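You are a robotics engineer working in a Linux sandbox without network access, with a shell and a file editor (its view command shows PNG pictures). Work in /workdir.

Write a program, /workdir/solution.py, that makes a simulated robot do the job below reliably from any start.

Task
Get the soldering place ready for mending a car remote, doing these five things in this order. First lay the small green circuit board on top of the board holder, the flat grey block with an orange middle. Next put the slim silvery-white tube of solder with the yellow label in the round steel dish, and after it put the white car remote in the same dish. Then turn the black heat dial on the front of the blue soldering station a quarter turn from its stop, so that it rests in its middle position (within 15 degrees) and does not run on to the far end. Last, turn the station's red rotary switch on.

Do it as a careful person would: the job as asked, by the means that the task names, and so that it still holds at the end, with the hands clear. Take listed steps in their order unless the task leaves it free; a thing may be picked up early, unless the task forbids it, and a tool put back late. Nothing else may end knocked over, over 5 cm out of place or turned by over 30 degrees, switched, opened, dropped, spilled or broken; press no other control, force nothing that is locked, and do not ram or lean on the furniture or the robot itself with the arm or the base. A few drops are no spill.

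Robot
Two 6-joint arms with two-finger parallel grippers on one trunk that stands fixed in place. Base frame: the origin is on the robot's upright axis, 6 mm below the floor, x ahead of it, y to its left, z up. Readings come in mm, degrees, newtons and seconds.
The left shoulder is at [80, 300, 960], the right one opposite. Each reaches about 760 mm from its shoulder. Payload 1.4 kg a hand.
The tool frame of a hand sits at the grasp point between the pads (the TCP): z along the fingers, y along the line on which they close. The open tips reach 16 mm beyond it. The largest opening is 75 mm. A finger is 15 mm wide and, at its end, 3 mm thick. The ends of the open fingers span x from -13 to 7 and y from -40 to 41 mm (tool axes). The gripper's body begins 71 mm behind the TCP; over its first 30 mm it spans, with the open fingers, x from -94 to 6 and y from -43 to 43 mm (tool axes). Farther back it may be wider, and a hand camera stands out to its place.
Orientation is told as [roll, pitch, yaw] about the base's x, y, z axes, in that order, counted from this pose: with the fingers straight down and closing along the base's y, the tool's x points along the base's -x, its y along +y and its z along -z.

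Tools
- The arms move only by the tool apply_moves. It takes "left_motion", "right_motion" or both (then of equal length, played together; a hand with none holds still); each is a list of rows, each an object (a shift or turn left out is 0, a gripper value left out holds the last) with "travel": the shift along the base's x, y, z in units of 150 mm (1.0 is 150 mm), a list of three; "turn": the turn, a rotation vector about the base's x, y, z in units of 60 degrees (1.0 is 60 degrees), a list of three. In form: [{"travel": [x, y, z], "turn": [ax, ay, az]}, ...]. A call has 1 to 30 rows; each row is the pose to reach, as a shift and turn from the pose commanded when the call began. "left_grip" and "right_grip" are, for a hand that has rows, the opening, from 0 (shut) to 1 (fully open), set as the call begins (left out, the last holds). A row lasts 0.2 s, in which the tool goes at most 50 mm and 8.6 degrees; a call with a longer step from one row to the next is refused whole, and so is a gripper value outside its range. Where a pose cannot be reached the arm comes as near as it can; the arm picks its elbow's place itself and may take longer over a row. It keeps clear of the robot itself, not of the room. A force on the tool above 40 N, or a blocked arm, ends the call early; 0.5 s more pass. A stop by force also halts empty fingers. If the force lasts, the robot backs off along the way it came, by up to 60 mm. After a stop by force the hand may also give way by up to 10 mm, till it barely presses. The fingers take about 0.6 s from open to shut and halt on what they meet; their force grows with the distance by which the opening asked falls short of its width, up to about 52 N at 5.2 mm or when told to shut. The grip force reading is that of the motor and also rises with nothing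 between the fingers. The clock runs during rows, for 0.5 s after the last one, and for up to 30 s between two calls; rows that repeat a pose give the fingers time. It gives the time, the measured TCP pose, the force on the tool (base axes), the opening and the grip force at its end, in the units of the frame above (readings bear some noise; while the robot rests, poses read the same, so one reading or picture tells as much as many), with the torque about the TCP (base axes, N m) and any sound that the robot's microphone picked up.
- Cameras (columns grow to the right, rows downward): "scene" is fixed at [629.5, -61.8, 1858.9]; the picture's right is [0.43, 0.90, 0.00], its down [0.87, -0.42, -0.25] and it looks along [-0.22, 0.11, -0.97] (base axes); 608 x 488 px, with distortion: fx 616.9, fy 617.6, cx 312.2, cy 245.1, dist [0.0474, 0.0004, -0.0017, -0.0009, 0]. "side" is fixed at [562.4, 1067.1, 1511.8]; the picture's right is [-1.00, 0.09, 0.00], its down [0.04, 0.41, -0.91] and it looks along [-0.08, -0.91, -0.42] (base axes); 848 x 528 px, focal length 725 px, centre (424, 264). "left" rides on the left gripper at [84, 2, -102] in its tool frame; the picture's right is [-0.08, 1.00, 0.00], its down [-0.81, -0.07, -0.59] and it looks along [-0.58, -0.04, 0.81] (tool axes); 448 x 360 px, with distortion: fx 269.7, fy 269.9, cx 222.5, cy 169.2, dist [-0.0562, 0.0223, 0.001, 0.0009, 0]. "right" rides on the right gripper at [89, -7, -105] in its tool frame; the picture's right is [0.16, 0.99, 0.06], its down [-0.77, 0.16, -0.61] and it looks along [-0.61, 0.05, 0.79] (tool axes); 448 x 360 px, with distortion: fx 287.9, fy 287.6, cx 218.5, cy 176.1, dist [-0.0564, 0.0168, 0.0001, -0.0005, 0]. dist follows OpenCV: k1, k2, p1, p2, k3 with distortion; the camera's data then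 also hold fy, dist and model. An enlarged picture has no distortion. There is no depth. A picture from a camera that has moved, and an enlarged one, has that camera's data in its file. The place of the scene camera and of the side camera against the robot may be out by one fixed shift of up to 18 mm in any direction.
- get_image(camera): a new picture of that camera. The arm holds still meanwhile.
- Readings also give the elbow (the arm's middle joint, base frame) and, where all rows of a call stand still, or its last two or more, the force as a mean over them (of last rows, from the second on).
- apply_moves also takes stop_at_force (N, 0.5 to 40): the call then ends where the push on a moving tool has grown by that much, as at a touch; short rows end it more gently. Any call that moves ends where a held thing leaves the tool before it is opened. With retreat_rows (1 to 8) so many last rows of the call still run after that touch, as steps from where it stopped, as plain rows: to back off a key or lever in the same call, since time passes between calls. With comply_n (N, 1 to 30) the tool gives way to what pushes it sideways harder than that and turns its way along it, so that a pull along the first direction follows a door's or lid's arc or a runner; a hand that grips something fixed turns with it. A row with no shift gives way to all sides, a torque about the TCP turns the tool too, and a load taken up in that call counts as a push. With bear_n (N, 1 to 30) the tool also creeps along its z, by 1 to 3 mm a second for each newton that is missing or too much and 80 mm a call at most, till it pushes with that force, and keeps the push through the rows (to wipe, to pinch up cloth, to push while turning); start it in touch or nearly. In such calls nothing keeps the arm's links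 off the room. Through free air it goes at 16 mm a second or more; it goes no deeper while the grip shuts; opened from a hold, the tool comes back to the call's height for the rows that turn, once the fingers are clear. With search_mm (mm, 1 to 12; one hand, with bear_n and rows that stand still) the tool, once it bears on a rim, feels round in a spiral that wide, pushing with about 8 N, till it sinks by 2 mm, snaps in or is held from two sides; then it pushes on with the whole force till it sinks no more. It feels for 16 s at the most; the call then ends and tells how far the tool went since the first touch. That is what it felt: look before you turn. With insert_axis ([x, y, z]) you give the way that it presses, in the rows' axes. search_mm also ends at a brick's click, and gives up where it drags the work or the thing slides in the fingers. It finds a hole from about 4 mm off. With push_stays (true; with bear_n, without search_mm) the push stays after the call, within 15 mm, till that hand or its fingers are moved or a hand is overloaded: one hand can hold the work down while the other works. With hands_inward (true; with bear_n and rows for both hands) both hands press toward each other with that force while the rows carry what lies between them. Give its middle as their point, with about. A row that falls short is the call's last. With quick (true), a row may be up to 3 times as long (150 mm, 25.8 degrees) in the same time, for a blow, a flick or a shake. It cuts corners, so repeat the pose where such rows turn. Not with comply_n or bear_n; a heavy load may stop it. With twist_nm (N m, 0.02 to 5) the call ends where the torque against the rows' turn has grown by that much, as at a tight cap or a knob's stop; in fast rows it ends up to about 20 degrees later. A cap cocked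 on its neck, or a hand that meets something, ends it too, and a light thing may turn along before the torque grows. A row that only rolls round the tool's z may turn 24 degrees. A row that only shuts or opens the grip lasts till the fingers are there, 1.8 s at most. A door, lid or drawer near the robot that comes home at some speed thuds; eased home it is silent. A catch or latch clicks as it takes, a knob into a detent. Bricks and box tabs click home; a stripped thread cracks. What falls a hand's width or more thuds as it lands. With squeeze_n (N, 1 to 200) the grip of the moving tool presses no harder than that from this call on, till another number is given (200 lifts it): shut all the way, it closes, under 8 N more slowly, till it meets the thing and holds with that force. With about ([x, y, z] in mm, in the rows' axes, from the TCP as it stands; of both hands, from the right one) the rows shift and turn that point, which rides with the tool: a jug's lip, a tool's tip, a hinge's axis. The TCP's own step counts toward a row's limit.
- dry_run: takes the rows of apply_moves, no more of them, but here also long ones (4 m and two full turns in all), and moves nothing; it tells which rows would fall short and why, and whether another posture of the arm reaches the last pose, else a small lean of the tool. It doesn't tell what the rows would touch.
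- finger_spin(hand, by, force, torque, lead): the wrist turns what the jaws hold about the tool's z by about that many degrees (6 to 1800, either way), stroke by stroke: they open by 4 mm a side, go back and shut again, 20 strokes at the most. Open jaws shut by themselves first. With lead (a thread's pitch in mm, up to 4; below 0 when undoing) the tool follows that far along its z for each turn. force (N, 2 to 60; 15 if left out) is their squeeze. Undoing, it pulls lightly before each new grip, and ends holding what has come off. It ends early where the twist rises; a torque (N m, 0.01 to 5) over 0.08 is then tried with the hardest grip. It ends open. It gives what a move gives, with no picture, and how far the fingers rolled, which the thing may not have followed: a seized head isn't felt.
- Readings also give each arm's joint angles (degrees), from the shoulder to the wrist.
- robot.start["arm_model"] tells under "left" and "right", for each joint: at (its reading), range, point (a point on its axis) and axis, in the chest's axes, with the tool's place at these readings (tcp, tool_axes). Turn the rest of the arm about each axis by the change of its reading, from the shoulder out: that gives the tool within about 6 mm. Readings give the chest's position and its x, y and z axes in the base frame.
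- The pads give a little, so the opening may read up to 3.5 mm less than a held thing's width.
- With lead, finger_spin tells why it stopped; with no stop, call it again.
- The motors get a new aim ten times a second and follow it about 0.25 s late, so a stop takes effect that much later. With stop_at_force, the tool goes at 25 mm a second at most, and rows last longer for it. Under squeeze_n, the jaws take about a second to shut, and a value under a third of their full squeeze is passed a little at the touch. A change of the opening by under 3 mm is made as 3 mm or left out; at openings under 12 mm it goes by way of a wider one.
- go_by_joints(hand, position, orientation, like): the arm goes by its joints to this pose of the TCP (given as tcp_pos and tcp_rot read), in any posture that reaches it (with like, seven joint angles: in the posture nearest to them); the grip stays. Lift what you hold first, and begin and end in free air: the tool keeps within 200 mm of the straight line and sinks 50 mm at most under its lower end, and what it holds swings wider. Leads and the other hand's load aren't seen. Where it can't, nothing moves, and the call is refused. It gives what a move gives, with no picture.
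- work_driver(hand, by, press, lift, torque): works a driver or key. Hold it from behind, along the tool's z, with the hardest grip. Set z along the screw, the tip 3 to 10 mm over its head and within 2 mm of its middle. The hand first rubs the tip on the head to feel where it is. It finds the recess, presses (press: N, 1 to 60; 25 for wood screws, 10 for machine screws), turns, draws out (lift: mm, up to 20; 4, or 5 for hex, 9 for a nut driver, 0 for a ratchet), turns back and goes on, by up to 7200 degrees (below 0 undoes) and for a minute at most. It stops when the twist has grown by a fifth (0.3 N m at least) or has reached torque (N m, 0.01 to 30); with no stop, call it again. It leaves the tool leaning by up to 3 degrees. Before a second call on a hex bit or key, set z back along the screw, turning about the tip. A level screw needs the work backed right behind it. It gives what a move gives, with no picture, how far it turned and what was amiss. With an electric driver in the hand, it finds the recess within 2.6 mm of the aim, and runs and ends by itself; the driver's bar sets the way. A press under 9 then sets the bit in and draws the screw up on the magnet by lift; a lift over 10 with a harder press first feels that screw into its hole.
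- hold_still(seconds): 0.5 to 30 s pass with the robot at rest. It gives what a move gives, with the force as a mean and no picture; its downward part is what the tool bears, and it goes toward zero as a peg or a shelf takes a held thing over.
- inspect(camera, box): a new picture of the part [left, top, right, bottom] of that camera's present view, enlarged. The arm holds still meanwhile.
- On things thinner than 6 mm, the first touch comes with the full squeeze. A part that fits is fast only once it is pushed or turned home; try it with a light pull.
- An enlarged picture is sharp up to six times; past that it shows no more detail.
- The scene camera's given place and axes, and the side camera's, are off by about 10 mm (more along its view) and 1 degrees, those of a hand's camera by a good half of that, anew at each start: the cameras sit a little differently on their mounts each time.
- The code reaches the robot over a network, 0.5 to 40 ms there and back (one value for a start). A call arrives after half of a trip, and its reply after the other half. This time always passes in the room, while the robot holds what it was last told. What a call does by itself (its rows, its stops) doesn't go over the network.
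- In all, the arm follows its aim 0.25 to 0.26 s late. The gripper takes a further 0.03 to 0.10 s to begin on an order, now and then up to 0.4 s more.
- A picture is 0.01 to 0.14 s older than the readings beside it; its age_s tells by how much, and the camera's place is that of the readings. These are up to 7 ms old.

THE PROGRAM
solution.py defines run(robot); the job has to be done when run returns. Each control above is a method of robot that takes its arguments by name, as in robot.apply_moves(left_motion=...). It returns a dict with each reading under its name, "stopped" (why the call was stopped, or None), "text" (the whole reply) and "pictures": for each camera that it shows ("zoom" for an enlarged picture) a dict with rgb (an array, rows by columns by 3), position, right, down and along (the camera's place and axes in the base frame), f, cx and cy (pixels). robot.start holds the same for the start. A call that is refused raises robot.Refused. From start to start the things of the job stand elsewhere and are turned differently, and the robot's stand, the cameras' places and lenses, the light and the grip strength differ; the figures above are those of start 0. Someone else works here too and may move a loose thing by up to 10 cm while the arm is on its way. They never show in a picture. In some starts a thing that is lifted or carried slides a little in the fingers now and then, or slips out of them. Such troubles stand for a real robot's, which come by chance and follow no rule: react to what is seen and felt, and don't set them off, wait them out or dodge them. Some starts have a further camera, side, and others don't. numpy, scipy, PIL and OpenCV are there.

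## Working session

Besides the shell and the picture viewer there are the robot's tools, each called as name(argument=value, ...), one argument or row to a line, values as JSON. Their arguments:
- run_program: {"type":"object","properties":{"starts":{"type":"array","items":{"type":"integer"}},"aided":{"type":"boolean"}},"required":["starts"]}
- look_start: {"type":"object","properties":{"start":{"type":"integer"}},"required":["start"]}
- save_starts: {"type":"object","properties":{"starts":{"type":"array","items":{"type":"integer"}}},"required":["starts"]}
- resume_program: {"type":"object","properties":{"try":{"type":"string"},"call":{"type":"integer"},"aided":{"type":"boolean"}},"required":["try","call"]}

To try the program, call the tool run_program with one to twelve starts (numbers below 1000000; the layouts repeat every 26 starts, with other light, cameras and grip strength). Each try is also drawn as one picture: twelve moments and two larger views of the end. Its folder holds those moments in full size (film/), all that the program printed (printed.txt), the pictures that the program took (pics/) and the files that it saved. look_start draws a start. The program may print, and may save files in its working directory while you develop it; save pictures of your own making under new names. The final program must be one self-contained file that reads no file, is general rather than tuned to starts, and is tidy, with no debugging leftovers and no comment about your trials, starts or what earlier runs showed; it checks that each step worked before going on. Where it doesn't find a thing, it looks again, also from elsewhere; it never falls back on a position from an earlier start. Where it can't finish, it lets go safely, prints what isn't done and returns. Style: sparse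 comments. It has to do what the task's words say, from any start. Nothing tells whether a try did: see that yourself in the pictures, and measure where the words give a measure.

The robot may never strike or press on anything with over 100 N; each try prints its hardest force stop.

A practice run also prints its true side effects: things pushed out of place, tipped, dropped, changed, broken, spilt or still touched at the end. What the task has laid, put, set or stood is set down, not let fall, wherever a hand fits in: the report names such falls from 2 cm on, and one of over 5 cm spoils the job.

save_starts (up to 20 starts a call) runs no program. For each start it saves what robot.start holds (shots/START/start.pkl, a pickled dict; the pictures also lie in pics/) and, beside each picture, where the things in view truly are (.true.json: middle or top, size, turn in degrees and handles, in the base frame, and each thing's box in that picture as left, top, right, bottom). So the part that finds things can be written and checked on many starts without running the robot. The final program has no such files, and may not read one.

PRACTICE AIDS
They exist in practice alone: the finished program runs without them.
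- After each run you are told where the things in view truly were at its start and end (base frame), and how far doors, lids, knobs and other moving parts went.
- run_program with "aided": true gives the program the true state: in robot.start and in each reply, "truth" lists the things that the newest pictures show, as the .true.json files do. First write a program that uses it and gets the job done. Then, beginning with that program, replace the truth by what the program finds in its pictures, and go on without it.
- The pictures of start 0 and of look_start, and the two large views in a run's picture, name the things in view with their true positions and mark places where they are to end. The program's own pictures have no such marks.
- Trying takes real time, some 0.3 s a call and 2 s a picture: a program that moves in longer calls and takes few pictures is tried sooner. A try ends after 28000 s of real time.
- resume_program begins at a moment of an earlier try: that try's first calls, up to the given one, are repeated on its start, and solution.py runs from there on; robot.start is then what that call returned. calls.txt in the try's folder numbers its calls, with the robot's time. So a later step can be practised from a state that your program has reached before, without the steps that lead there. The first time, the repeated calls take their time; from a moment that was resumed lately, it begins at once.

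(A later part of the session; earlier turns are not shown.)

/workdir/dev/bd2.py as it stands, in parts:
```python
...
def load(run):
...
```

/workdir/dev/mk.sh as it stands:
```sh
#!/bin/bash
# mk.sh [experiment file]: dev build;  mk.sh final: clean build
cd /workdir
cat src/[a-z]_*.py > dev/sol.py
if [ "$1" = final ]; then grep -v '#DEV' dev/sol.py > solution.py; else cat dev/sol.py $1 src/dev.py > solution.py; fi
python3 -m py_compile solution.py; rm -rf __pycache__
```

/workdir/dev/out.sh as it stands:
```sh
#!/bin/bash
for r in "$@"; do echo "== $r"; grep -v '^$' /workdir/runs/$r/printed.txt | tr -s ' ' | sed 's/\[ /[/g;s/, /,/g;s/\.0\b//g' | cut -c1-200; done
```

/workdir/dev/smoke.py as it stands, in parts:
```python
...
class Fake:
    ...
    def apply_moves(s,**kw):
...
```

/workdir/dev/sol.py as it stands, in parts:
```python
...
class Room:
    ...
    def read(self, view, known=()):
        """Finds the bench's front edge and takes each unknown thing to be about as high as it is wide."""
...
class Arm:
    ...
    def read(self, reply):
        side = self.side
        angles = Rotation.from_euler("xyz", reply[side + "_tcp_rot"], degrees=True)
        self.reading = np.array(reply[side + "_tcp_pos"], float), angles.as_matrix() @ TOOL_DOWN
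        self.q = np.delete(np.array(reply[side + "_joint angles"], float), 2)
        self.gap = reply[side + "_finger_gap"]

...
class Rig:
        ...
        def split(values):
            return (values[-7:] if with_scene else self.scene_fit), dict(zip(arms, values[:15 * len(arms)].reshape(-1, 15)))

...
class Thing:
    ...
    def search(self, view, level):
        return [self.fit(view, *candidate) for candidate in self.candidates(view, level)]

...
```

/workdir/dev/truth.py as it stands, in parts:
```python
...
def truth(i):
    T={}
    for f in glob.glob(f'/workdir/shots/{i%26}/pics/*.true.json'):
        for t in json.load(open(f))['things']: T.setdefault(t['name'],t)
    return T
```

View /tmp/a.png

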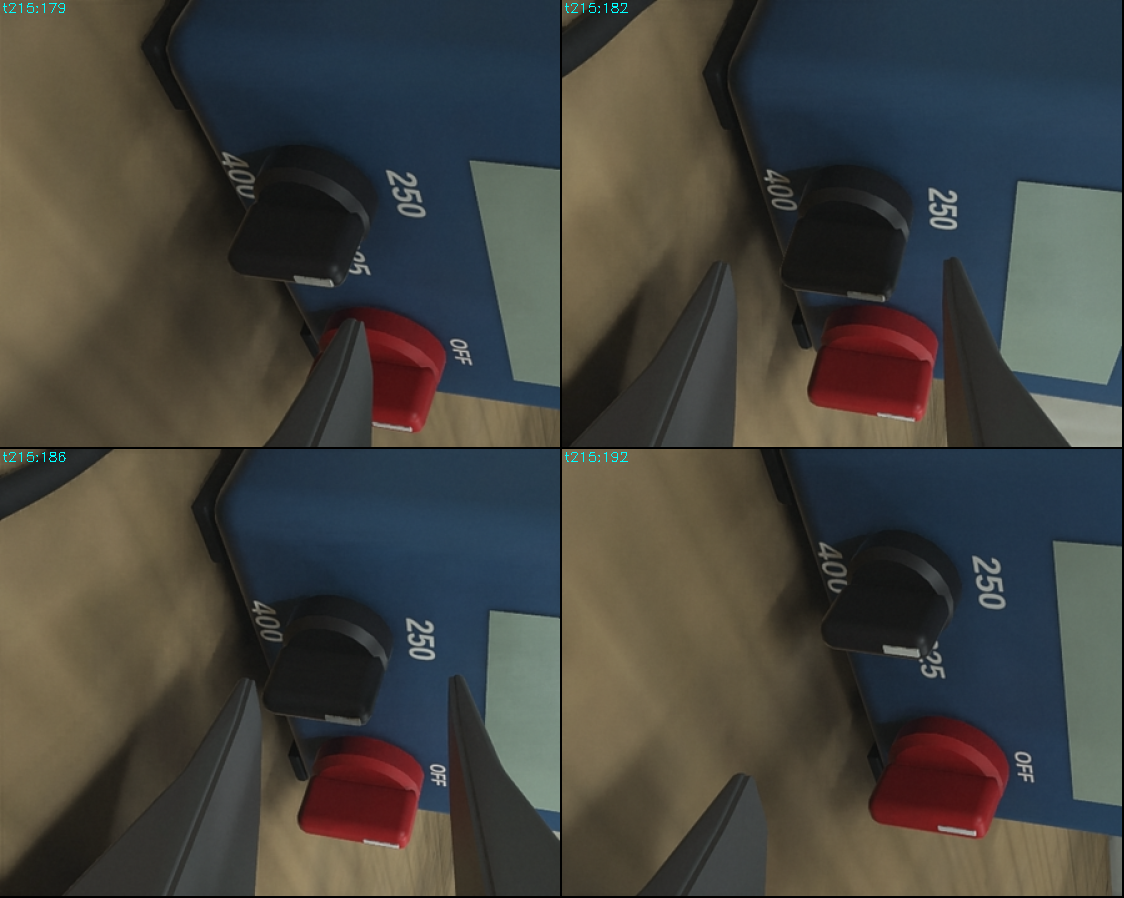

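```bash
cd /workdir && python3 - <<'EOF'
import glob,re,numpy as np
rows=[]
for d in sorted(glob.glob('runs/02[578]_*')+glob.glob('runs/036_*')):
    L=[l for l in open(d+'/printed.txt').read().split('\n') if l.strip()]
    for i,l in enumerate(L):
        if l.startswith('   stroke'): ends='ends' in l;cost=re.search(r' ([\d.]+) \[',l).group(1)
        if l.startswith('   at '):
            v=np.array(re.search(r'\[(.*)\]',l).group(1).split(),float);rows.append((d[-3:],ends,*v,float(l.split()[-1]),L[i+1].split()[:2]))
A=np.array([r[1:6] for r in rows],float)
for e in(0,1):
  for lo,hi in((0,35),(35,45),(45,60),(60,200)):
    m=(A[:,0]==e)&(A[:,4]>=lo)&(A[:,4]<hi)
    if m.any(): print(e,lo,hi,m.sum(),'rms',np.sqrt((A[m,1:4]**2).mean(0)).round(1),'max',abs(A[m,1:4]).max(0))
for r in rows:
    if r[5]<38 or abs(r[3])>5: print(*r)
EOF
dev/out.sh 036_start217 036_start210 | sed -n '/checkpoint 3/,/checkpoint 4/p' | grep -E 'stroke|haul.* [12][0-9]\.?[0-9]?$|pinched|!!|displaced| at ' | cut -c1-110 | head -60
```

```text
0 0 35 17 rms [2.7 2.2 1.1] max [9.1 5.1 2.3]
0 35 45 40 rms [3.8 1.9 1.1] max [13.9  6.9  2.3]
0 45 60 11 rms [1.4 1.6 1.2] max [4.  3.3 2.2]
0 60 200 13 rms [1.1 1.3 1.4] max [1.7 2.4 2.9]
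1 0 35 6 rms [2.5 6.1 2.3] max [ 4.  14.1  4.7]
1 35 45 4 rms [2.4 1.9 0.8] max [3.9 3.2 1. ]
1 45 60 25 rms [1.  2.1 0.9] max [2.2 3.5 2. ]
1 60 200 25 rms [1.2 1.6 0.8] max [2.8 3.  1.4]
173 False -0.0 -1.7 -0.9 31.1 ['pinched', '7.0']
174 False -0.5 3.2 -0.1 32.9 ['pinched', '0.0']
174 False -0.5 2.9 -0.1 34.0 ['pinched', '0.0']
174 False -0.7 2.0 0.4 31.4 ['pinched', '0.0']
174 False -1.3 1.2 -0.6 29.5 ['pinched', '0.0']
184 False -1.3 -0.1 -2.3 29.3 ['pinched', '9.6']
189 True -2.6 2.9 -1.1 26.4 ['pinched', '26.4']
191 True 1.2 -1.1 0.0 33.9 ['pinched', '26.5']
191 False 0.2 -0.1 -1.4 32.2 ['pinched', '9.4']
192 False -0.6 -0.8 -1.1 36.0 ['pinched', '10.0']
197 True 3.5 3.5 -0.3 24.2 ['pinched', '26.5']
197 False -0.1 -0.6 -0.6 37.5 ['pinched', '7.1']
198 False 0.4 0.6 -1.2 34.6 ['pinched', '6.9']
201 False -1.2 0.5 -0.8 37.2 ['pinched', '7.0']
201 False -0.5 -0.9 -0.1 33.5 ['pinched', '11.2']
203 True -1.5 0.8 -0.5 32.5 ['pinched', '25.9']
203 False -1.0 1.2 -0.9 37.3 ['pinched', '7.0']
203 False 0.8 -1.1 -1.4 37.8 ['pinched', '10.4']
205 False -0.0 -0.2 -0.8 33.5 ['pinched', '12.2']
182 False 9.1 -3.7 -1.8 30.2 ['sight', 'red']
182 False 5.9 -5.1 -1.9 32.8 ['pinched', '13.3']
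185 False 0.5 -0.8 -1.1 36.0 ['pinched', '9.6']
187 False -0.4 0.5 -1.2 37.5 ['pinched', '9.9']
188 False 0.5 0.3 -0.3 35.2 ['pinched', '7.1']
193 False 13.6 -5.5 -1.1 38.4 ['sight', 'red']
193 False 12.7 -6.9 -1.5 38.4 ['sight', 'red']
193 False 13.9 -5.7 -1.0 38.6 ['no', 'pinch']
196 False -0.1 -1.6 -0.7 33.0 ['pinched', '8.4']
196 False -0.5 0.8 -1.0 28.7 ['pinched', '10.6']
199 False -0.1 -1.2 -0.8 32.0 ['pinched', '7.0']
200 False 0.4 3.5 -0.3 33.2 ['pinched', '0.0']
210 False 0.0 0.9 -0.7 37.6 ['pinched', '9.4']
211 False -0.4 0.4 -0.9 37.2 ['pinched', '9.5']
214 False -0.7 0.3 -0.4 33.0 ['pinched', '7.3']
215 True -4.0 14.1 -4.7 21.9 ['!!', '187']
217 True -0.4 -0.0 -2.7 32.0 ['pinched', '25.6']
217 True -3.9 -1.5 -0.3 35.5 ['pinched', '25.2']
 displaced [0. -0.] [-0. -0.] [789. 11. 928.] -3 []
 displaced [59. 112.] [-0. -0.] [789. 11. 928.] -3 []
 stroke left heat dial ends 174 [(10,12),(10,12),(10,12),(10,12)]
 at [-0.4 -0. -2.7] j3 32
 pinched 25.6 [0.1 -0.7 -2.5]
 haul [-7. 7. 1.] [0. 1. 34.] 24.8
 haul [-25. 11. 2.] [-2. -1. 32.] 24.8
 !! 192 stopped in row 5 (left hand): the held thing left the tool; the commanded pose is now the 
 displaced [59. 112.] [-35. 14.] [756. 27. 928.] -6 []
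 stroke right heat dial ends 163 [(20,12),(20,12),(20,12),(20,12)]
 at [-3.9 -1.5 -0.3] j3 35.5
 pinched 25.2 [-4. -0.3 -0.4]
 haul [-6. -1. 2.] [-4. 5. 28.] 24.8
 haul [-16. -12. 2.] [-13. 23. 26.] 24.8
 !! 221 stopped in row 5 (right hand): the held thing left the tool; the commanded pose is now the
 displaced [59. 112.] [-43. 4.] [743. 11. 928.] 3 []
 stroke left heat dial ends 141 [(10,21),(5,18),(5,16),(5,18),(0,21),(-5,24),(-10,27)]
 at [1.5 -1.2 -0.9] j3 46.3
 pinched 28.1 [1.3 0.2 -0.9]
 !! 249 stopped in row 15 (left hand): the held thing left the tool; the commanded pose is now the heard: clic
 displaced [59. 112.] [-43. 4.] [743. 11. 928.] 3 []
 displaced [0. 0.] [0. -1.] [763. 39. 932.] -3 []
 displaced [-23. 26.] [0. -1.] [763. 39. 932.] -3 []
 stroke left heat dial ends 184 [(20,12),(20,12),(20,12),(20,12)]
 at [0.2 -2.1 -0.3] j3 53.8
 pinched 25.4 [-0.3 -1.5 -0.1]
 haul [-8. -3. 3.] [-4. -1. 36.] 24.2
 !! 169 stopped in row 3 (left hand): the held thing left the tool; the commanded pose is now the 
 displaced [-23. 26.] [0. -1.] [762. 39. 932.] -3 []
 stroke left heat dial ends 176 [(-5,12),(-5,12),(-5,12),(-5,12)]
 at [-0.6 2.4 -0.8] j3 49.7
 pinched 26.5 [-0.2 1.1 -0.9]
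 haul [-10. -1. 4.] [-5. -3. 40.] 25.7
 haul [-27. -3. 16.] [-7. -5. 25.] 24.2
 haul [-40. -5. 15.] [-11. -8. 16.] 24.2
 haul [-54. -8. 12.] [-12. -9. 8.] 25
 haul [-56. -9. 9.] [-15. -10. -1.] 25
 haul [-59. -11. 7.] [-15. -10. -8.] 25.4
 displaced [-23. 26.] [-52. 2.] [707. 36. 932.] 5 []
 stroke left heat dial ends 86 [(-5,16),(-5,16),(-5,18),(-5,21),(-5,24),(0,27),(0,30),(0,31)]
 at [0.7 -0.9 -0.7] j3 82.9
 pinched 27.3 [0.8 0.1 -0.9]
 !! 230 heard: click
 displaced [-23. 26.] [-50. -1.] [707. 31. 932.] 7 []
```

```bash
cd /workdir && cat > dev/e15.py <<'EOF'
def experiment(robot):
    log=pickle.load(open('/workdir/runs/036_start215/log.pkl','rb'));rows=log[185][1]['left_motion']
    T=np.array([r['travel']+r['turn'] for r in rows]);print((T*np.repeat([150,60],3)).round(1))
    take=2*T[0]-T[1]
    def go(R):
        o=robot.apply_moves(left_motion=[{'travel':r[:3].tolist(),'turn':r[3:].tolist()} for r in R]);print(o['left_tcp_pos'],o['left_wrist_force'],o['left_joint angles'])
    go(np.r_[[take,take],T])
    robot.get_image(camera='left');print(robot.truth['soldering heat dial']['pivot'])
EOF
dev/mk.sh dev/e15.py
```

```text
(no output)
```

resume_program(
  try="036_start215",
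  call=184,
  aided=true,
)

```text
start 215: the program ran to its end; ended at 326 s after 2 calls; force stops 0; side effects: key dish was pushed out of place; solder station is still touched; key dish hangs over the edge; picture: runs/037_start215/film.png
truly, at the start (base frame, mm): remote circuit board middle [460.0, -250.0, 896.0], turned 179.0 degrees; board holder middle [572.0, -344.0, 905.0], turned -27.0 degrees; solder dispenser middle [554.0, -142.0, 903.0], turned -101.0 degrees; steel parts dish middle [577.0, 147.0, 918.0], turned -126.0 degrees; car remote middle [477.0, -11.0, 901.0], turned 111.0 degrees; soldering heat dial middle [797.0, 44.0, 925.0], turned to 0.0 degrees (shut 0.0, open 180.0); soldering station switch middle [792.0, -14.0, 925.0], turned to 0.0 degrees (shut 0.0, open 90.0); grimy lock cylinder middle [567.0, 330.0, 911.0], turned 6.0 degrees; grimy lock cylinder middle [621.0, 263.0, 911.0], turned 71.0 degrees; service bench drivers drawer middle [655.0, 384.0, 784.0], slid to 0.0 (shut 0.0, open 320.0); service bench pliers drawer middle [581.0, -358.0, 784.0], slid to 0.0 (shut 0.0, open 320.0); soldering iron lead middle [682.0, 39.0, 902.0]; iron rest middle [721.0, -218.0, 924.0], turned -96.0 degrees; soldering iron middle [719.0, -233.0, 944.0], turned -96.0 degrees
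truly, at the end (base frame, mm): remote circuit board middle [570.0, -346.0, 915.0], turned 153.0 degrees; board holder middle [572.0, -344.0, 905.0], turned -27.0 degrees; solder dispenser middle [472.0, 226.0, 917.0], turned 154.0 degrees; steel parts dish middle [467.0, 215.0, 916.0], turned -121.0 degrees; car remote middle [471.0, 188.0, 915.0], turned 158.0 degrees; soldering heat dial middle [798.0, 44.0, 925.0], turned to 0.0 degrees (shut 0.0, open 180.0); soldering station switch middle [792.0, -14.0, 925.0], turned to 0.0 degrees (shut 0.0, open 90.0); soldering station middle [864.0, 9.0, 950.0], turned -96.0 degrees; soldering iron lead middle [680.0, 39.0, 902.0]; soldering station cord middle [1031.0, 78.0, 915.0]; soldering iron middle [719.0, -233.0, 944.0], turned -96.0 degrees; grimy lock cylinder middle [621.0, 263.0, 911.0], turned 71.0 degrees; iron rest middle [721.0, -218.0, 924.0], turned -96.0 degrees; grimy lock cylinder middle [567.0, 330.0, 911.0], turned 6.0 degrees; service bench drivers drawer middle [655.0, 384.0, 784.0], slid to 0.0 (shut 0.0, open 320.0); shell two drawer middle [1023.0, -87.0, 1235.0], slid to 0.0 (shut 0.0, open 110.0)
truly, parts that move: soldering heat dial turns from 0 (shut) to 180 (open) degrees: 0 at the start, 0 to 0 on the way, 0 at the end; soldering station switch turns from 0 (shut) to 90 (open) degrees: 0 at the start, 0 to 0 on the way, 0 at the end; service bench drivers drawer slides from 0 (shut) to 320 (open) mm: 0 at the start, 0 to 0 on the way, 0 at the end; service bench pliers drawer slides from 0 (shut) to 320 (open) mm: 0 at the start, 0 to 0 on the way, 0 at the end; drill press guard turns from 0 (shut) to 110 (open) degrees: 0 at the start, 0 to 0 on the way, 0 at the end; ultrasonic cleaner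 lid turns from 0 (shut) to 95 (open) degrees: -0 at the start, -0 to -0 on the way, -0 at the end; drill press chuck turns from 0 (shut) to 360 (open) degrees: 0 at the start, 0 to 0 on the way, 0 at the end; shell two drawer slides from 0 (shut) to 110 (open) mm: 0 at the start, 0 to 0 on the way, 0 at the end
```

```bash
cd /workdir && dev/out.sh $(ls runs | tail -1)
```

```text
== 037_start215
[[1. -0.4 -18.8 0.7 1.6 0.2]
 [3.3 -1.5 -19.4 0.8 1.7 0.4]
 [5.6 -2.6 -20. 0.9 1.8 0.5]
 [7.9 -3.7 -20.7 0.9 1.8 0.7]
 [10.2 -4.8 -21.3 1. 1.9 0.8]
 [12.5 -5.9 -21.9 1.1 2. 1. ]
 [14.7 -7. -22.5 1.2 2. 1.2]
 [14.7 -7. -22.5 1.2 2. 1.2]]
[788,42.2,925.3] [-10.2,3.5,2.1] [21.7,84.8,0,19.3,-1.1,85.4,-86.7]
[808,43,925]
cpu 0
```

```bash
cd /workdir && wc -l src/*.py && cat src/c_arm.py
```

```text
  321 src/a_core.py
  101 src/b_room.py
  198 src/c_arm.py
  182 src/d_rig.py
   39 src/dev.py
  382 src/e_vision.py
  416 src/f_place.py
  264 src/g_knobs.py
   28 src/h_run.py
 1931 total
# ---------------------------------------------------------------- arms

class Arm:
    """One arm, moved by true poses. fit: 6 joint offsets, 3 sags, the camera's shift and turn on its mount."""

    STRETCHED = 42.0  # with the elbow straighter than this, only a steady motion keeps the tool's height

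    def __init__(self, robot, side):
        self.robot, self.side, self.sign = robot, side, SIDES[side]
        self.fit, self.shift = np.zeros(15), np.zeros(3)
        self.lags = JOINT_LAG.copy()
        self.load = np.zeros((0, 4))
        self.parked, self.adrift, self.caution = False, False, 0.0
        self.read(robot.start)
        self.command = point, axes = self.reading
        self.mount = View(robot.start["pictures"][side])
        self.mount.place, self.mount.axes = (self.mount.place - point) @ axes, axes.T @ self.mount.axes

    def read(self, reply):
        side = self.side
        angles = Rotation.from_euler("xyz", reply[side + "_tcp_rot"], degrees=True)
        self.reading = np.array(reply[side + "_tcp_pos"], float), angles.as_matrix() @ TOOL_DOWN
        self.q = np.delete(np.array(reply[side + "_joint angles"], float), 2)
        self.gap = reply[side + "_finger_gap"]

    def pose(self):
        point, axes = true_pose(self.sign, self.fit, self.q, *self.reading)
        return point + self.shift, axes

    def joints(self, point, axes):
        """The joint readings at a true pose."""
        q = inverse(self.sign, point - self.shift, axes)[0]
        return q - joint_error(self.fit, q - self.fit[:6])

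    def lead(self):
        return inverse(self.sign, *self.command)[0] - self.joints(*self.pose())

    def reaches(self, point, axes, spare=4.0, margin=3.0):
        q = self.joints(point, axes)
        within = np.all((q > JOINT_LOW + margin) & (q < JOINT_HIGH - margin), -1) & (q[..., 2] > ELBOW_BEND + 6)
        return within & (inverse(self.sign, point - self.shift, axes)[1] > spare)

    def balls(self, point, axes, gap):
        """Middles and radii of balls that cover fingers, load, hand, wrist and forearm at one or many poses."""
        balls = np.r_[finger_balls(gap), self.load, body_balls(self.mount)]
        middles = point[..., None, :] + balls[:, :3] @ np.swapaxes(axes, -1, -2)
        q = inverse(self.sign, point, axes)[0]
        forearm = about("z", -self.sign * q[..., 0]) @ about("y", q[..., 1] + q[..., 2] - ELBOW_BEND)
        link = forearm @ about("y", q[..., 3] + ELBOW_BEND)
        wrist = point - FINGER_OFFSET * axes[..., 0] - HAND * axes[..., 2]
        further = [wrist - out * link[..., 0] for out in (35, 65)]
        further += [wrist - WRIST * link[..., 2] - back * forearm[..., 2] for back in (0, 60, 120)]
        return np.concatenate([middles, np.stack(further, -2)], -2), np.r_[balls[:, 3], 35, 37, 42, 36, 30]

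    def play(self, path, gap=None, **options):
        """Runs through commanded joint angles, one row each. False if the robot cut the motion short."""
        poses = [forward(self.sign, np.clip(q, JOINT_LOW + 0.5, JOINT_HIGH - 0.5)) for q in path]
        rows = [row for start, end in zip([self.command] + poses, poses) for row in between(start, end, 48, 8.4)]
        if gap is not None:
            options[self.side + "_grip"] = float(np.clip(gap / FULL_GAP, 0, 1))
        self.parked = False
        for first in range(0, len(rows), 30):
            part = rows[first:first + 30]
            options[self.side + "_motion"] = [{"travel": ((point - self.command[0]) / 150).tolist(),
                                               "turn": (turn_between(self.command[1], axes) / 60).tolist()}
                                              for point, axes in part]
            reply = self.robot.apply_moves(**options)
            self.read(reply)
            if reply["stopped"] or "out of reach" in reply["text"]:
                self.command, self.adrift = self.reading, True
                return False
            self.command = part[-1]
        return True

    def follow(self, path, **options):
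        """Runs through wanted joint readings, leading each moving joint by the lag that its friction causes."""
        last, held = self.joints(*self.pose()), inverse(self.sign, *self.command)[0]
        way, rows = np.zeros(6), []
        for q in path:
            moving = np.abs(q - last) > JOINT_SLACK
            way, last = np.where(moving, np.sign(q - last), way), np.where(moving, q, last)
            rows.append(np.where(way == 0, held, q + way * self.lags))
        return self.play(rows + rows[-1:], **options)

    def glide(self, *poses, step=20.0, **options):
        """Straight lines through true poses."""
        starts = [self.pose()] + list(poses)
        rows = [row for start, end in zip(starts, poses) for row in between(start, end, step, min(step, 7.0))]
        return self.follow([self.joints(*row) for row in rows], **options)

    def lead_for(self, force):
        """How far the soft joints must be led for the tool to push with a force."""
        levers = (forward(self.sign, self.q + np.degrees(1e-3) * np.eye(6))[0] - forward(self.sign, self.q)[0])
        return np.degrees(levers @ force / JOINT_STIFFNESS)

    def haul(self, way, lift=0.0, step=20.0, rows=5):
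        """Drags a load along a way, lifting with some force; each step keeps the push that the last one needed."""
        point, axes = self.pose()
        if lift and not self.play(inverse(self.sign, *self.command)[0] + np.outer([0.4, 0.8, 1], self.lead_for(lift * UP))):
            return False
        goals = between((point, axes), (point + way, axes), step, 1.0)
        for goal in goals + goals[-1:] * 3:
            rest, strain = point + way - self.pose()[0], self.command[0] - self.reading[0]
            if np.linalg.norm(rest[:2]) < 3 or np.linalg.norm(strain[:2]) > 45:
                break
            change = (self.joints(*goal) - self.joints(*self.pose())) / max(np.linalg.norm(goal[0] - self.pose()[0]) / step, 1)
            if not self.play(inverse(self.sign, *self.command)[0] + np.outer(np.arange(1, rows + 1) / rows, change)):
                return False
            print('      haul', (self.pose()[0] - point).round(), (self.command[0] - self.reading[0]).round(), self.gap)  #DEV
        return True

    def rise(self, height, **options):
        point, axes = self.pose()
        if self.reaches(point + height * UP, axes, 1, 1):
            return self.glide((point + height * UP, axes), step=12, **options)
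        angle = np.degrees(height / np.linalg.norm(point - arm_base(self.sign)))
        return self.follow(self.joints(point, axes) + np.linspace(0, angle, 6)[1:, None] * SHOULDER_UP, **options)

    def swing(self, angle):
        """Turns the folded arm about its base, where it is clear of the bench."""
        return self.follow(np.linspace(self.q, np.r_[angle, PARKED[1:]], int(abs(angle - self.q[0]) / 8) + 2)[1:])

    def travel(self, room, point, axes, gap=None, margin=16.0):
        """By the joints to a true pose, with the shoulder raised wherever the way is not clear."""
        if self.adrift:
            self.rise(40)
            self.anchor()
        end = inverse(self.sign, point, axes)[0]
        if self.parked and not self.swing(end[0]):
            return False
        start = inverse(self.sign, *self.pose())[0]
        points, frames = forward(self.sign, np.linspace(start, end, 11))
        count = 10 * max(np.linalg.norm(np.diff(points, axis=0), axis=1).max() / 32,
                         max(np.linalg.norm(turn_between(a, b)) for a, b in zip(frames, frames[1:])) / 7.5)
        path, lifts = np.linspace(start, end, int(count) + 2), np.arange(26.0)
        clear = room.clearance(self, *forward(self.sign, path[:, None] + lifts[:, None] * SHOULDER_UP), max(self.gap, gap or 0))
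        taper = 6.0 * np.arange(len(path))
        needed = np.minimum(margin + self.caution, np.minimum(clear[0, 0] + taper, clear[-1, 0] + taper[::-1]))
        lift = ndimage.maximum_filter1d(lifts[(np.minimum(clear, needed[:, None]) - 0.1 * lifts).argmax(1)], 3)
        lift = np.minimum(np.maximum.accumulate(lift), np.maximum.accumulate(lift[::-1])[::-1])
        if lift.max() > 8: print('   travel lift', lift.max(), 'clear', clear[np.arange(len(path)), lift.astype(int)].min().round())  #DEV
        path = self.joints(*forward(self.sign, np.r_[path + lift[:, None] * SHOULDER_UP, [end]]))
        if not self.follow(np.r_[path[:1], path], gap=gap):
            self.caution += 50.0 * (self.gap > 5)
            return False
        if np.any(np.abs(self.lead()) > 2.5 * JOINT_LAG + 0.5):
            print('   strayed', self.lead())  #DEV
            self.anchor()
            return self.glide((point, axes))
        return True

    def settle(self, point, within=1.5):
        """Nudges the joints, the light ones first, until friction no longer keeps the tool off the point."""
        within += 0.3 * max(self.STRETCHED + 6 - self.q[2], 0)
        for _ in range(2):
            now, error, lead = self.joints(*self.pose()), point - self.pose()[0], self.lead()
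            if np.linalg.norm(error) > 4: print('      settle', error.round(1))  #DEV
            if np.linalg.norm(error) < within:
                break
            levers = (forward(self.sign, now + np.diag(JOINT_EASE))[0] - forward(self.sign, now)[0]).T
            change = JOINT_EASE * (levers.T @ np.linalg.solve(levers @ levers.T + 0.05 * np.eye(3), error))
            way = np.sign(change)
            nudged = change + way * np.maximum(way * lead, 0.6 * self.lags)
            self.play([now + np.where(np.abs(change) > 0.7 * JOINT_SLACK, nudged, lead)] * 2)

    def grip(self, gap, rows=3, **options):
        return self.play([inverse(self.sign, *self.command)[0]] * rows, gap=gap, **options)

    def relax(self):
        """Takes the push out of the joints."""
        self.play([self.joints(*self.pose())])

    def anchor(self):
        """In free air: makes the commanded pose known exactly."""
        point, axes = self.reading
        angles = Rotation.from_matrix(axes @ TOOL_DOWN).as_euler("xyz", degrees=True)
        self.adrift = False
        try:
            self.read(self.robot.go_by_joints(hand=self.side, position=point.tolist(), orientation=angles.tolist(),
                                              like=np.insert(self.q, 2, 0).tolist()))
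            self.command = point, axes
        except self.robot.Refused:
            print('   anchor refused')  #DEV
            self.command = self.reading

    def park(self, room):
        if self.parked:
            return
        self.shift = np.zeros(3)
        for _ in range(3):
            if self.pose()[0][2] < room.bench + 80:
                self.rise(room.bench + 100 - self.pose()[0][2])
            if self.travel(room, *forward(self.sign, np.r_[self.q[0], PARKED[1:]]), margin=35) and self.swing(PARKED[0]):
                break
        self.anchor()
        self.parked = True
```

```bash
cd /workdir && cat src/g_knobs.py
```

```text
# ---------------------------------------------------------------- working the knobs

NEAR_PANEL = [Station.name, Dish.name, Tube.name, Remote.name, "leads"]


def crowding(clear):
    return np.where(clear < 0, 1e4, 0.5 * np.maximum(11 - clear, 0) ** 2 + 30 * np.maximum(3 - clear, 0))


class Stroke:
    """The directions from which an arm can pinch a knob's fin while that goes through some angles and places.

    With an even quarter the fingers lie on the fin's faces, with an odd one on its ends.
    """

    HEADS, PITCHES = np.meshgrid(np.arange(-40, 41, 5.0), np.arange(10.5, 49, 1.5), indexing="ij")
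    SWAY = np.add.outer([2.0, 0, 2], [1.5, 0.5, 0, 0.5, 1.5])
    BACK, TILTS = 19.0, ((12, 34), (10, 28))

    def __init__(self, place, arm, knob, quarter, angles, offsets, unfinished):
        station = place.station
        self.arm, self.knob, self.dish, self.ends = arm, knob, place.dish, quarter % 2
        self.span = (knob.thickness, knob.length)[self.ends]
        self.opening = self.span + (12, 17)[self.ends]
        self.unfinished, self.way = unfinished, offsets[-1] - offsets[0]
        self.kind, self.pulls = (knob, arm, quarter, bool(self.way.any())), self.way[0] < 0
        self.sway = self.SWAY * (1e4 if self.way.any() else 1)
        fin = about("x", angles - 90 * quarter)[:, None, None]
        z = hand_axes(self.HEADS, 90 - self.PITCHES)[..., 2] + 0 * fin[..., 2]
        y = unit(unit(fin[..., 1] - z * np.sum(z * fin[..., 1], -1, keepdims=True)) + unit(np.cross(fin[..., 2], z)))
        x = np.cross(y, z)
        lead = (self.span / 2 + 2) * np.abs(y[..., :1]) + 6.5 * np.abs(x[..., :1])
        middle, deepest = ((4.5, 12.0), (9.0, 18.5))[self.ends]
        local = knob.middle + [middle - Knob.FRONT, 0, 0] + z * ((deepest - middle - lead) / z[..., :1] - TIP) + x
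        self.points = station.point(local) + offsets[:, None, None]
        self.axes = about("z", station.yaw) @ np.stack([x, y, z], -1)
        tilt, rake = np.degrees(np.arcsin([np.abs(y[..., 0]), -x[..., 0]]))
        tilt[0] += 8 * (not self.ends)
        easy_tilt, most_tilt = (6, 14.5) if self.pulls else self.TILTS[self.ends]
        self.usable = (tilt < most_tilt) & (rake > -25) & (rake < 43 - 18 * np.abs(x[..., 1]))
        self.usable &= arm.reaches(self.points, self.axes, 1, 2)
        points, axes = self.points[self.usable], self.axes[self.usable]
        middles, radii = arm.balls(points, axes, self.opening)
        middles, self.radii = middles[:, radii > 6], np.tile(radii[radii > 6], 2)
        self.middles = np.concatenate([middles, middles - self.BACK * axes[:, None, :, 2]], 1)
        above = self.middles[..., 2] - place.room.bench - self.radii
        clear = np.minimum(place.room.distance(self.middles, ["bench", *NEAR_PANEL]) - self.radii, 2.5 * above + 2)
        stretch = np.maximum(14 - inverse(arm.sign, points, axes)[1], 0)
        self.costs = (40 + 35 * self.pulls) * (np.maximum(tilt - easy_tilt, 0) / (most_tilt - easy_tilt)) ** 3 + 1e4 * ~self.usable
        self.costs += 0.05 * self.ends * np.maximum(np.abs(rake) - 10, 0) ** 2
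        self.costs[self.usable] += crowding(clear.min(1)) + 0.15 * stretch ** 2 + 2.5 * np.maximum(stretch - 7, 0) ** 2

    def totals(self, dish_foot):
        """The least cost of getting to each step in each direction."""
        off = self.middles - dish_foot
        clear = block_distance(np.hypot(off[..., 0], off[..., 1]) - self.dish.size[0] / 2, off[..., 2] - self.dish.height)
        totals = self.costs.copy()
        totals[self.usable] += crowding((clear - self.radii).min(1) - 1)
        for step in range(1, len(totals)):
            totals[step] += ndimage.grey_erosion(totals[step - 1], structure=-self.sway, mode="nearest")
        return totals + self.unfinished[:, None, None]

    def cost(self, dish_foot):
        return self.totals(dish_foot).min()

    def poses(self):
        totals = self.totals(self.dish.foot)
        steps = [np.unravel_index(totals.argmin(), totals.shape)]
        while steps[0][0]:
            step, head, pitch = steps[0]
            near = np.pad(totals[step - 1], ((1, 1), (2, 2)), constant_values=np.inf)[head:head + 3, pitch:pitch + 5]
            row, column = np.unravel_index((near + self.sway).argmin(), near.shape)
            steps.insert(0, (step - 1, head + row - 1, pitch + column - 2))
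        print('   stroke', self.arm.side, self.knob.name, 'ends' * self.ends, totals.min().round(), [(int(self.HEADS[s[1:]]), int(self.PITCHES[s[1:]])) for s in steps])  #DEV
        return [(self.points[step], self.axes[step]) for step in steps]


class Panel:
    """Turns the knobs. Where the hand does not fit in or reach, it first shifts the dish or draws the station nearer."""

    ON, LIMIT, KEEP_DISH, KEEP_STATION, SLEW = 90.0, 2000.0, 42.0, 32.0, 0.003

    def __init__(self, place):
        self.place, self.rig, self.station, self.dish = place, place.rig, place.station, place.dish
        self.displaced = {self.dish: np.zeros(3), self.station: np.zeros(3)}
        self.mover = Mover(place, place.dish)
        self.failures, self.depths, self.turned = Counter(), Counter(), 0.0

    def stroke(self, arm, knob, quarter, angles, offsets, unfinished):
        deeper = self.depths[arm] * heading(self.station.yaw)
        return Stroke(self.place, arm, knob, quarter, angles, offsets + deeper, unfinished)

    def feasible(self, strokes):
        return [stroke for stroke in strokes if stroke.cost(np.zeros(3)) < self.LIMIT]

    def turns(self, knob, offset):
        """Strokes that take a knob over the hump between two detents; the nearer to the next one, the better."""
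        strokes = []
        for (quarter, head_start), arm in itertools.product([(0, 8), (1, 0), (1, -9), (2, 8)], self.rig.arms):
            angles = np.linspace(knob.angle + head_start * np.sign(self.ON - knob.angle), self.ON, 11)
            short = np.abs(angles - self.ON) + min(head_start, 0)
            unfinished = np.where(short < 0.42 * abs(self.ON - knob.angle), 0.04 * short ** 2 - min(head_start, 0), 1e4)
            unfinished += (80 + unfinished) * self.failures[knob, arm, quarter, False]
            if abs(angles[0] - 90 * quarter) < 110:
                strokes.append(self.stroke(arm, knob, quarter, angles, offset[None], unfinished))
        return self.feasible(strokes)

    def drags(self, offset):
        strokes, offsets = [], np.linspace(0, 1, 4)[:, None] * offset
        for knob, quarter, arm in itertools.product(self.station.knobs, range(-1, 3), self.rig.arms):
            already_set = knob is self.station.dial and knob.angle > 45
            lever = self.station.point(knob.middle - [Knob.FRONT, 0, 0]) - self.station.point(Station.BODY.mean(0))
            askew = self.turned + self.SLEW * np.cross(lever, offset)[2]
            cost = 20 * already_set + 0.3 * askew ** 2 + 35 * self.failures[knob, arm, quarter, True] ** 2
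            if abs(knob.angle - 90 * quarter) < 110:
                strokes.append(self.stroke(arm, knob, quarter, np.full(4, knob.angle), offsets, np.r_[[1e4] * 3, cost]))
        return self.feasible(strokes)

    def plan_room(self):
        """The cheapest offsets of dish and station with which the knobs can be turned."""
        knobs = [knob for knob in self.station.knobs if knob.angle != self.ON]
        lengths, angles = np.r_[[[0, 0]], box_corners([20, 38, 60, 80, 100, 130], range(0, 360, 30))].T
        shifts = lengths[:, None] * heading(angles)
        must_return = np.linalg.norm(shifts + self.displaced[self.dish], axis=1) > self.KEEP_DISH - 3
        efforts = np.r_[0, (35 + 0.4 * lengths + 90 * must_return + 0.3 * self.mover.shift_costs(shifts).min((0, 2)))[1:]]
        best = self.LIMIT, None, None
        for distance, aside in [(0, 0), *itertools.product(range(20, 101, 10), (-15, 10))]:
            pull, effort = -distance * heading(aside), (45 + 1.2 * distance) * (distance > 0)
            if effort > best[0]:
                break
            if distance and self.place.room.distance(self.station.hull() + pull, ["bench", *NEAR_PANEL]).min() < 8:
                continue
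            groups = [self.turns(knob, pull) for knob in knobs] + ([self.drags(pull)] if distance else [])
            floors = [min((stroke.cost(np.zeros(3)) for stroke in group), default=np.inf) for group in groups]
            apart = self.place.aside(self.station, self.dish.foot + shifts - pull) - self.dish.size[0] / 2
            for k in np.argsort(efforts):
                total = effort + efforts[k] + sum(floors) + crowding(apart[k] - 8) * (distance + k > 0)
                for group, floor in zip(groups, floors):
                    if total < best[0]:
                        total += min(stroke.cost(self.dish.foot + shifts[k]) for stroke in group) - floor
                if total < best[0]:
                    best = total, shifts[k], pull
        print('room', *[v is not None and np.round(v) for v in best])  #DEV
        if best[1] is None:
            raise Trouble("no hand can get at the station's knobs")
        return best[1:]

    def track(self, action, *arguments):
        """Runs an action and notes how far it has displaced dish and station."""
        before, yaw = {thing: thing.hull().mean(0) for thing in self.displaced}, self.station.yaw
        action(*arguments)
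        if self.dish not in self.place.survey(self.dish, self.station):
            self.place.seek(self.dish)
        self.turned += self.station.yaw - yaw
        for thing in self.displaced:
            self.displaced[thing] += (thing.hull().mean(0) - before[thing]) * [1, 1, 0]
        print('   displaced', *[v[:2].round() for v in self.displaced.values()], self.station.origin.round(), round(self.station.yaw), [(t['now'], t['pivot'], round(bearing(t['axis']))) for n, t in self.rig.robot.truth.items() if n.endswith(('heat dial', 'station switch'))])  #DEV

    def aim(self, arm, knob, reach=12, anew=True):
        """Corrects the arm's calibration by where its camera sees a knob and, if asked, reads the knob's angle anew."""
        view = self.rig.hand_view(arm, self.station.point(knob.middle - [Knob.FRONT / 2, 0, 0]), 45)
        found = self.station.sight(view, knob, reach, anew)
        if found is not None:
            arm.shift, angle = arm.shift - found[0], found[1]
            knob.angle = 90.0 * round(angle / 90) if abs(wrap(angle, 90)) < 11 else angle
        return found is not None

    def pinch(self, stroke, point, axes):
        """Brings the fingers onto the fin from above and shuts them; False if they do not hold it."""
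        arm, knob, angle, inward = stroke.arm, stroke.knob, stroke.knob.angle, axes[:, 2]
        self.rig.placed_view(arm)
        before = point - Stroke.BACK * inward
        if not (self.aim(arm, knob) and abs(knob.angle - angle) < 15 and arm.glide((before + 20 * UP, axes), step=8)):
            return False
        for _ in range(3):
            if not (arm.glide((before, axes), step=6) and self.aim(arm, knob, 8, False)):
                break
            arm.settle(before)
            if not arm.glide((point, axes), step=3) or (point - arm.pose()[0]) @ inward > 7:
                break
            if stroke.ends:
                self.aim(arm, knob, 3, False)
                arm.settle(point + axes[:, 1] * ((arm.pose()[0] - point) @ axes[:, 1]), 1.2)
            if arm.q[2] > arm.STRETCHED:
                arm.relax()
            print('   at', ((arm.pose()[0] - point) @ axes).round(1), 'j3', arm.q[2])  #DEV
            if abs((arm.pose()[0] - point) @ axes[:, 0]) > 6:
                continue
            arm.grip(0, 7, squeeze_n=200 if stroke.ends or stroke.pulls else 35)
            print('   pinched', arm.gap, ((arm.pose()[0] - point) @ axes).round(1))  #DEV
            if arm.adrift or arm.gap < stroke.span + 6.5 or stroke.ends:
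                return not arm.adrift and arm.gap > stroke.span - 5
            arm.grip(stroke.opening)
            point = point - 3 * inward
        print('   no pinch', ((arm.pose()[0] - point) @ axes).round(1))  #DEV
        return False

    def work(self, strokes):
        """Runs the best of some strokes and reads the knob's angle after it."""
        stroke = min(strokes, key=lambda stroke: stroke.cost(self.dish.foot), default=None)
        if stroke is None or stroke.cost(self.dish.foot) > self.LIMIT:
            return
        arm, knob, ((point, axes), *poses) = stroke.arm, stroke.knob, stroke.poses()
        self.failures[stroke.kind] += 1
        if not arm.travel(self.place.room, point - 30 * axes[:, 2] + 40 * UP, axes, gap=stroke.opening):
            return
        if self.pinch(stroke, point, axes):
            start = arm.pose()[0]
            if not stroke.way.any():
                if stroke.ends:  # jaws that slipped off the ends and shut would throw the knob a detent too far
                    arm.grip(arm.gap - 4.5)
                arm.glide(*poses, step=6)
            elif arm.haul(stroke.way, 3.5 * stroke.pulls):
                self.station.origin = self.station.origin + (arm.pose()[0] - start) * [1, 1, 0]
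                self.failures[stroke.kind] -= np.linalg.norm(arm.pose()[0] - start) > 10
            print('   worked', arm.gap, (arm.pose()[0] - poses[-1][0]).round(1), turn_between(poses[-1][1], arm.pose()[1]).round(1))  #DEV
        if arm.gap < stroke.span - 5:  # shut on nothing: reach deeper next time
            self.depths[arm] = min(self.depths[arm] + 3, 6)
        arm.relax()
        arm.grip(stroke.opening + 4)
        point, axes = arm.pose()
        arm.glide((point - Stroke.BACK * axes[:, 2], axes), (point - 30 * axes[:, 2] + 30 * UP, axes), step=8)
        arm.grip(FULL_GAP)
        self.aim(arm, knob)

    def turn_on(self, knob):
        """Brings a knob to a quarter turn from its stop."""
        self.track(self.place.park)
        for tries_left in range(10, -1, -1):
            if knob.angle == self.ON:
                return
            if not tries_left:
                raise Trouble(f"the {knob.name} does not turn")
            shift, pull = self.plan_room()
            if shift.any():
                self.track(self.mover.shift, shift)
            else:
                self.track(self.work, self.drags(pull) if pull.any() else self.turns(knob, pull))

    def tidy(self):
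        """Puts back what had to be moved far."""
        for _ in range(4):
            if np.linalg.norm(self.displaced[self.station]) > self.KEEP_STATION:
                ways = (self.drags(-share * self.displaced[self.station]) for share in (1.0, 0.85, 0.7, 0.5))
                self.track(self.work, next((strokes for strokes in ways if any(
                    stroke.cost(self.dish.foot) < 200 for stroke in strokes)), []))
        for _ in range(4):
            if np.linalg.norm(self.displaced[self.dish]) > self.KEEP_DISH:
                ways = box_corners(*[range(-24, 25, 8)] * 2, [0])
                costs = self.mover.shift_costs(ways - self.displaced[self.dish]).min((0, 2)) + 2 * np.linalg.norm(ways, axis=1)
                self.track(self.mover.shift, ways[costs.argmin()] - self.displaced[self.dish])
        for thing, offset in self.displaced.items():
            if np.linalg.norm(offset) > 48:
                raise Trouble(f"the {thing.name} is not back in its place")

    def finish(self):
        """Tidies up; pushing the station back by a knob must not have turned that."""
        self.tidy()
        for knob in self.station.knobs:
            if knob.angle != self.ON:
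                self.turn_on(knob)
                self.tidy()
```

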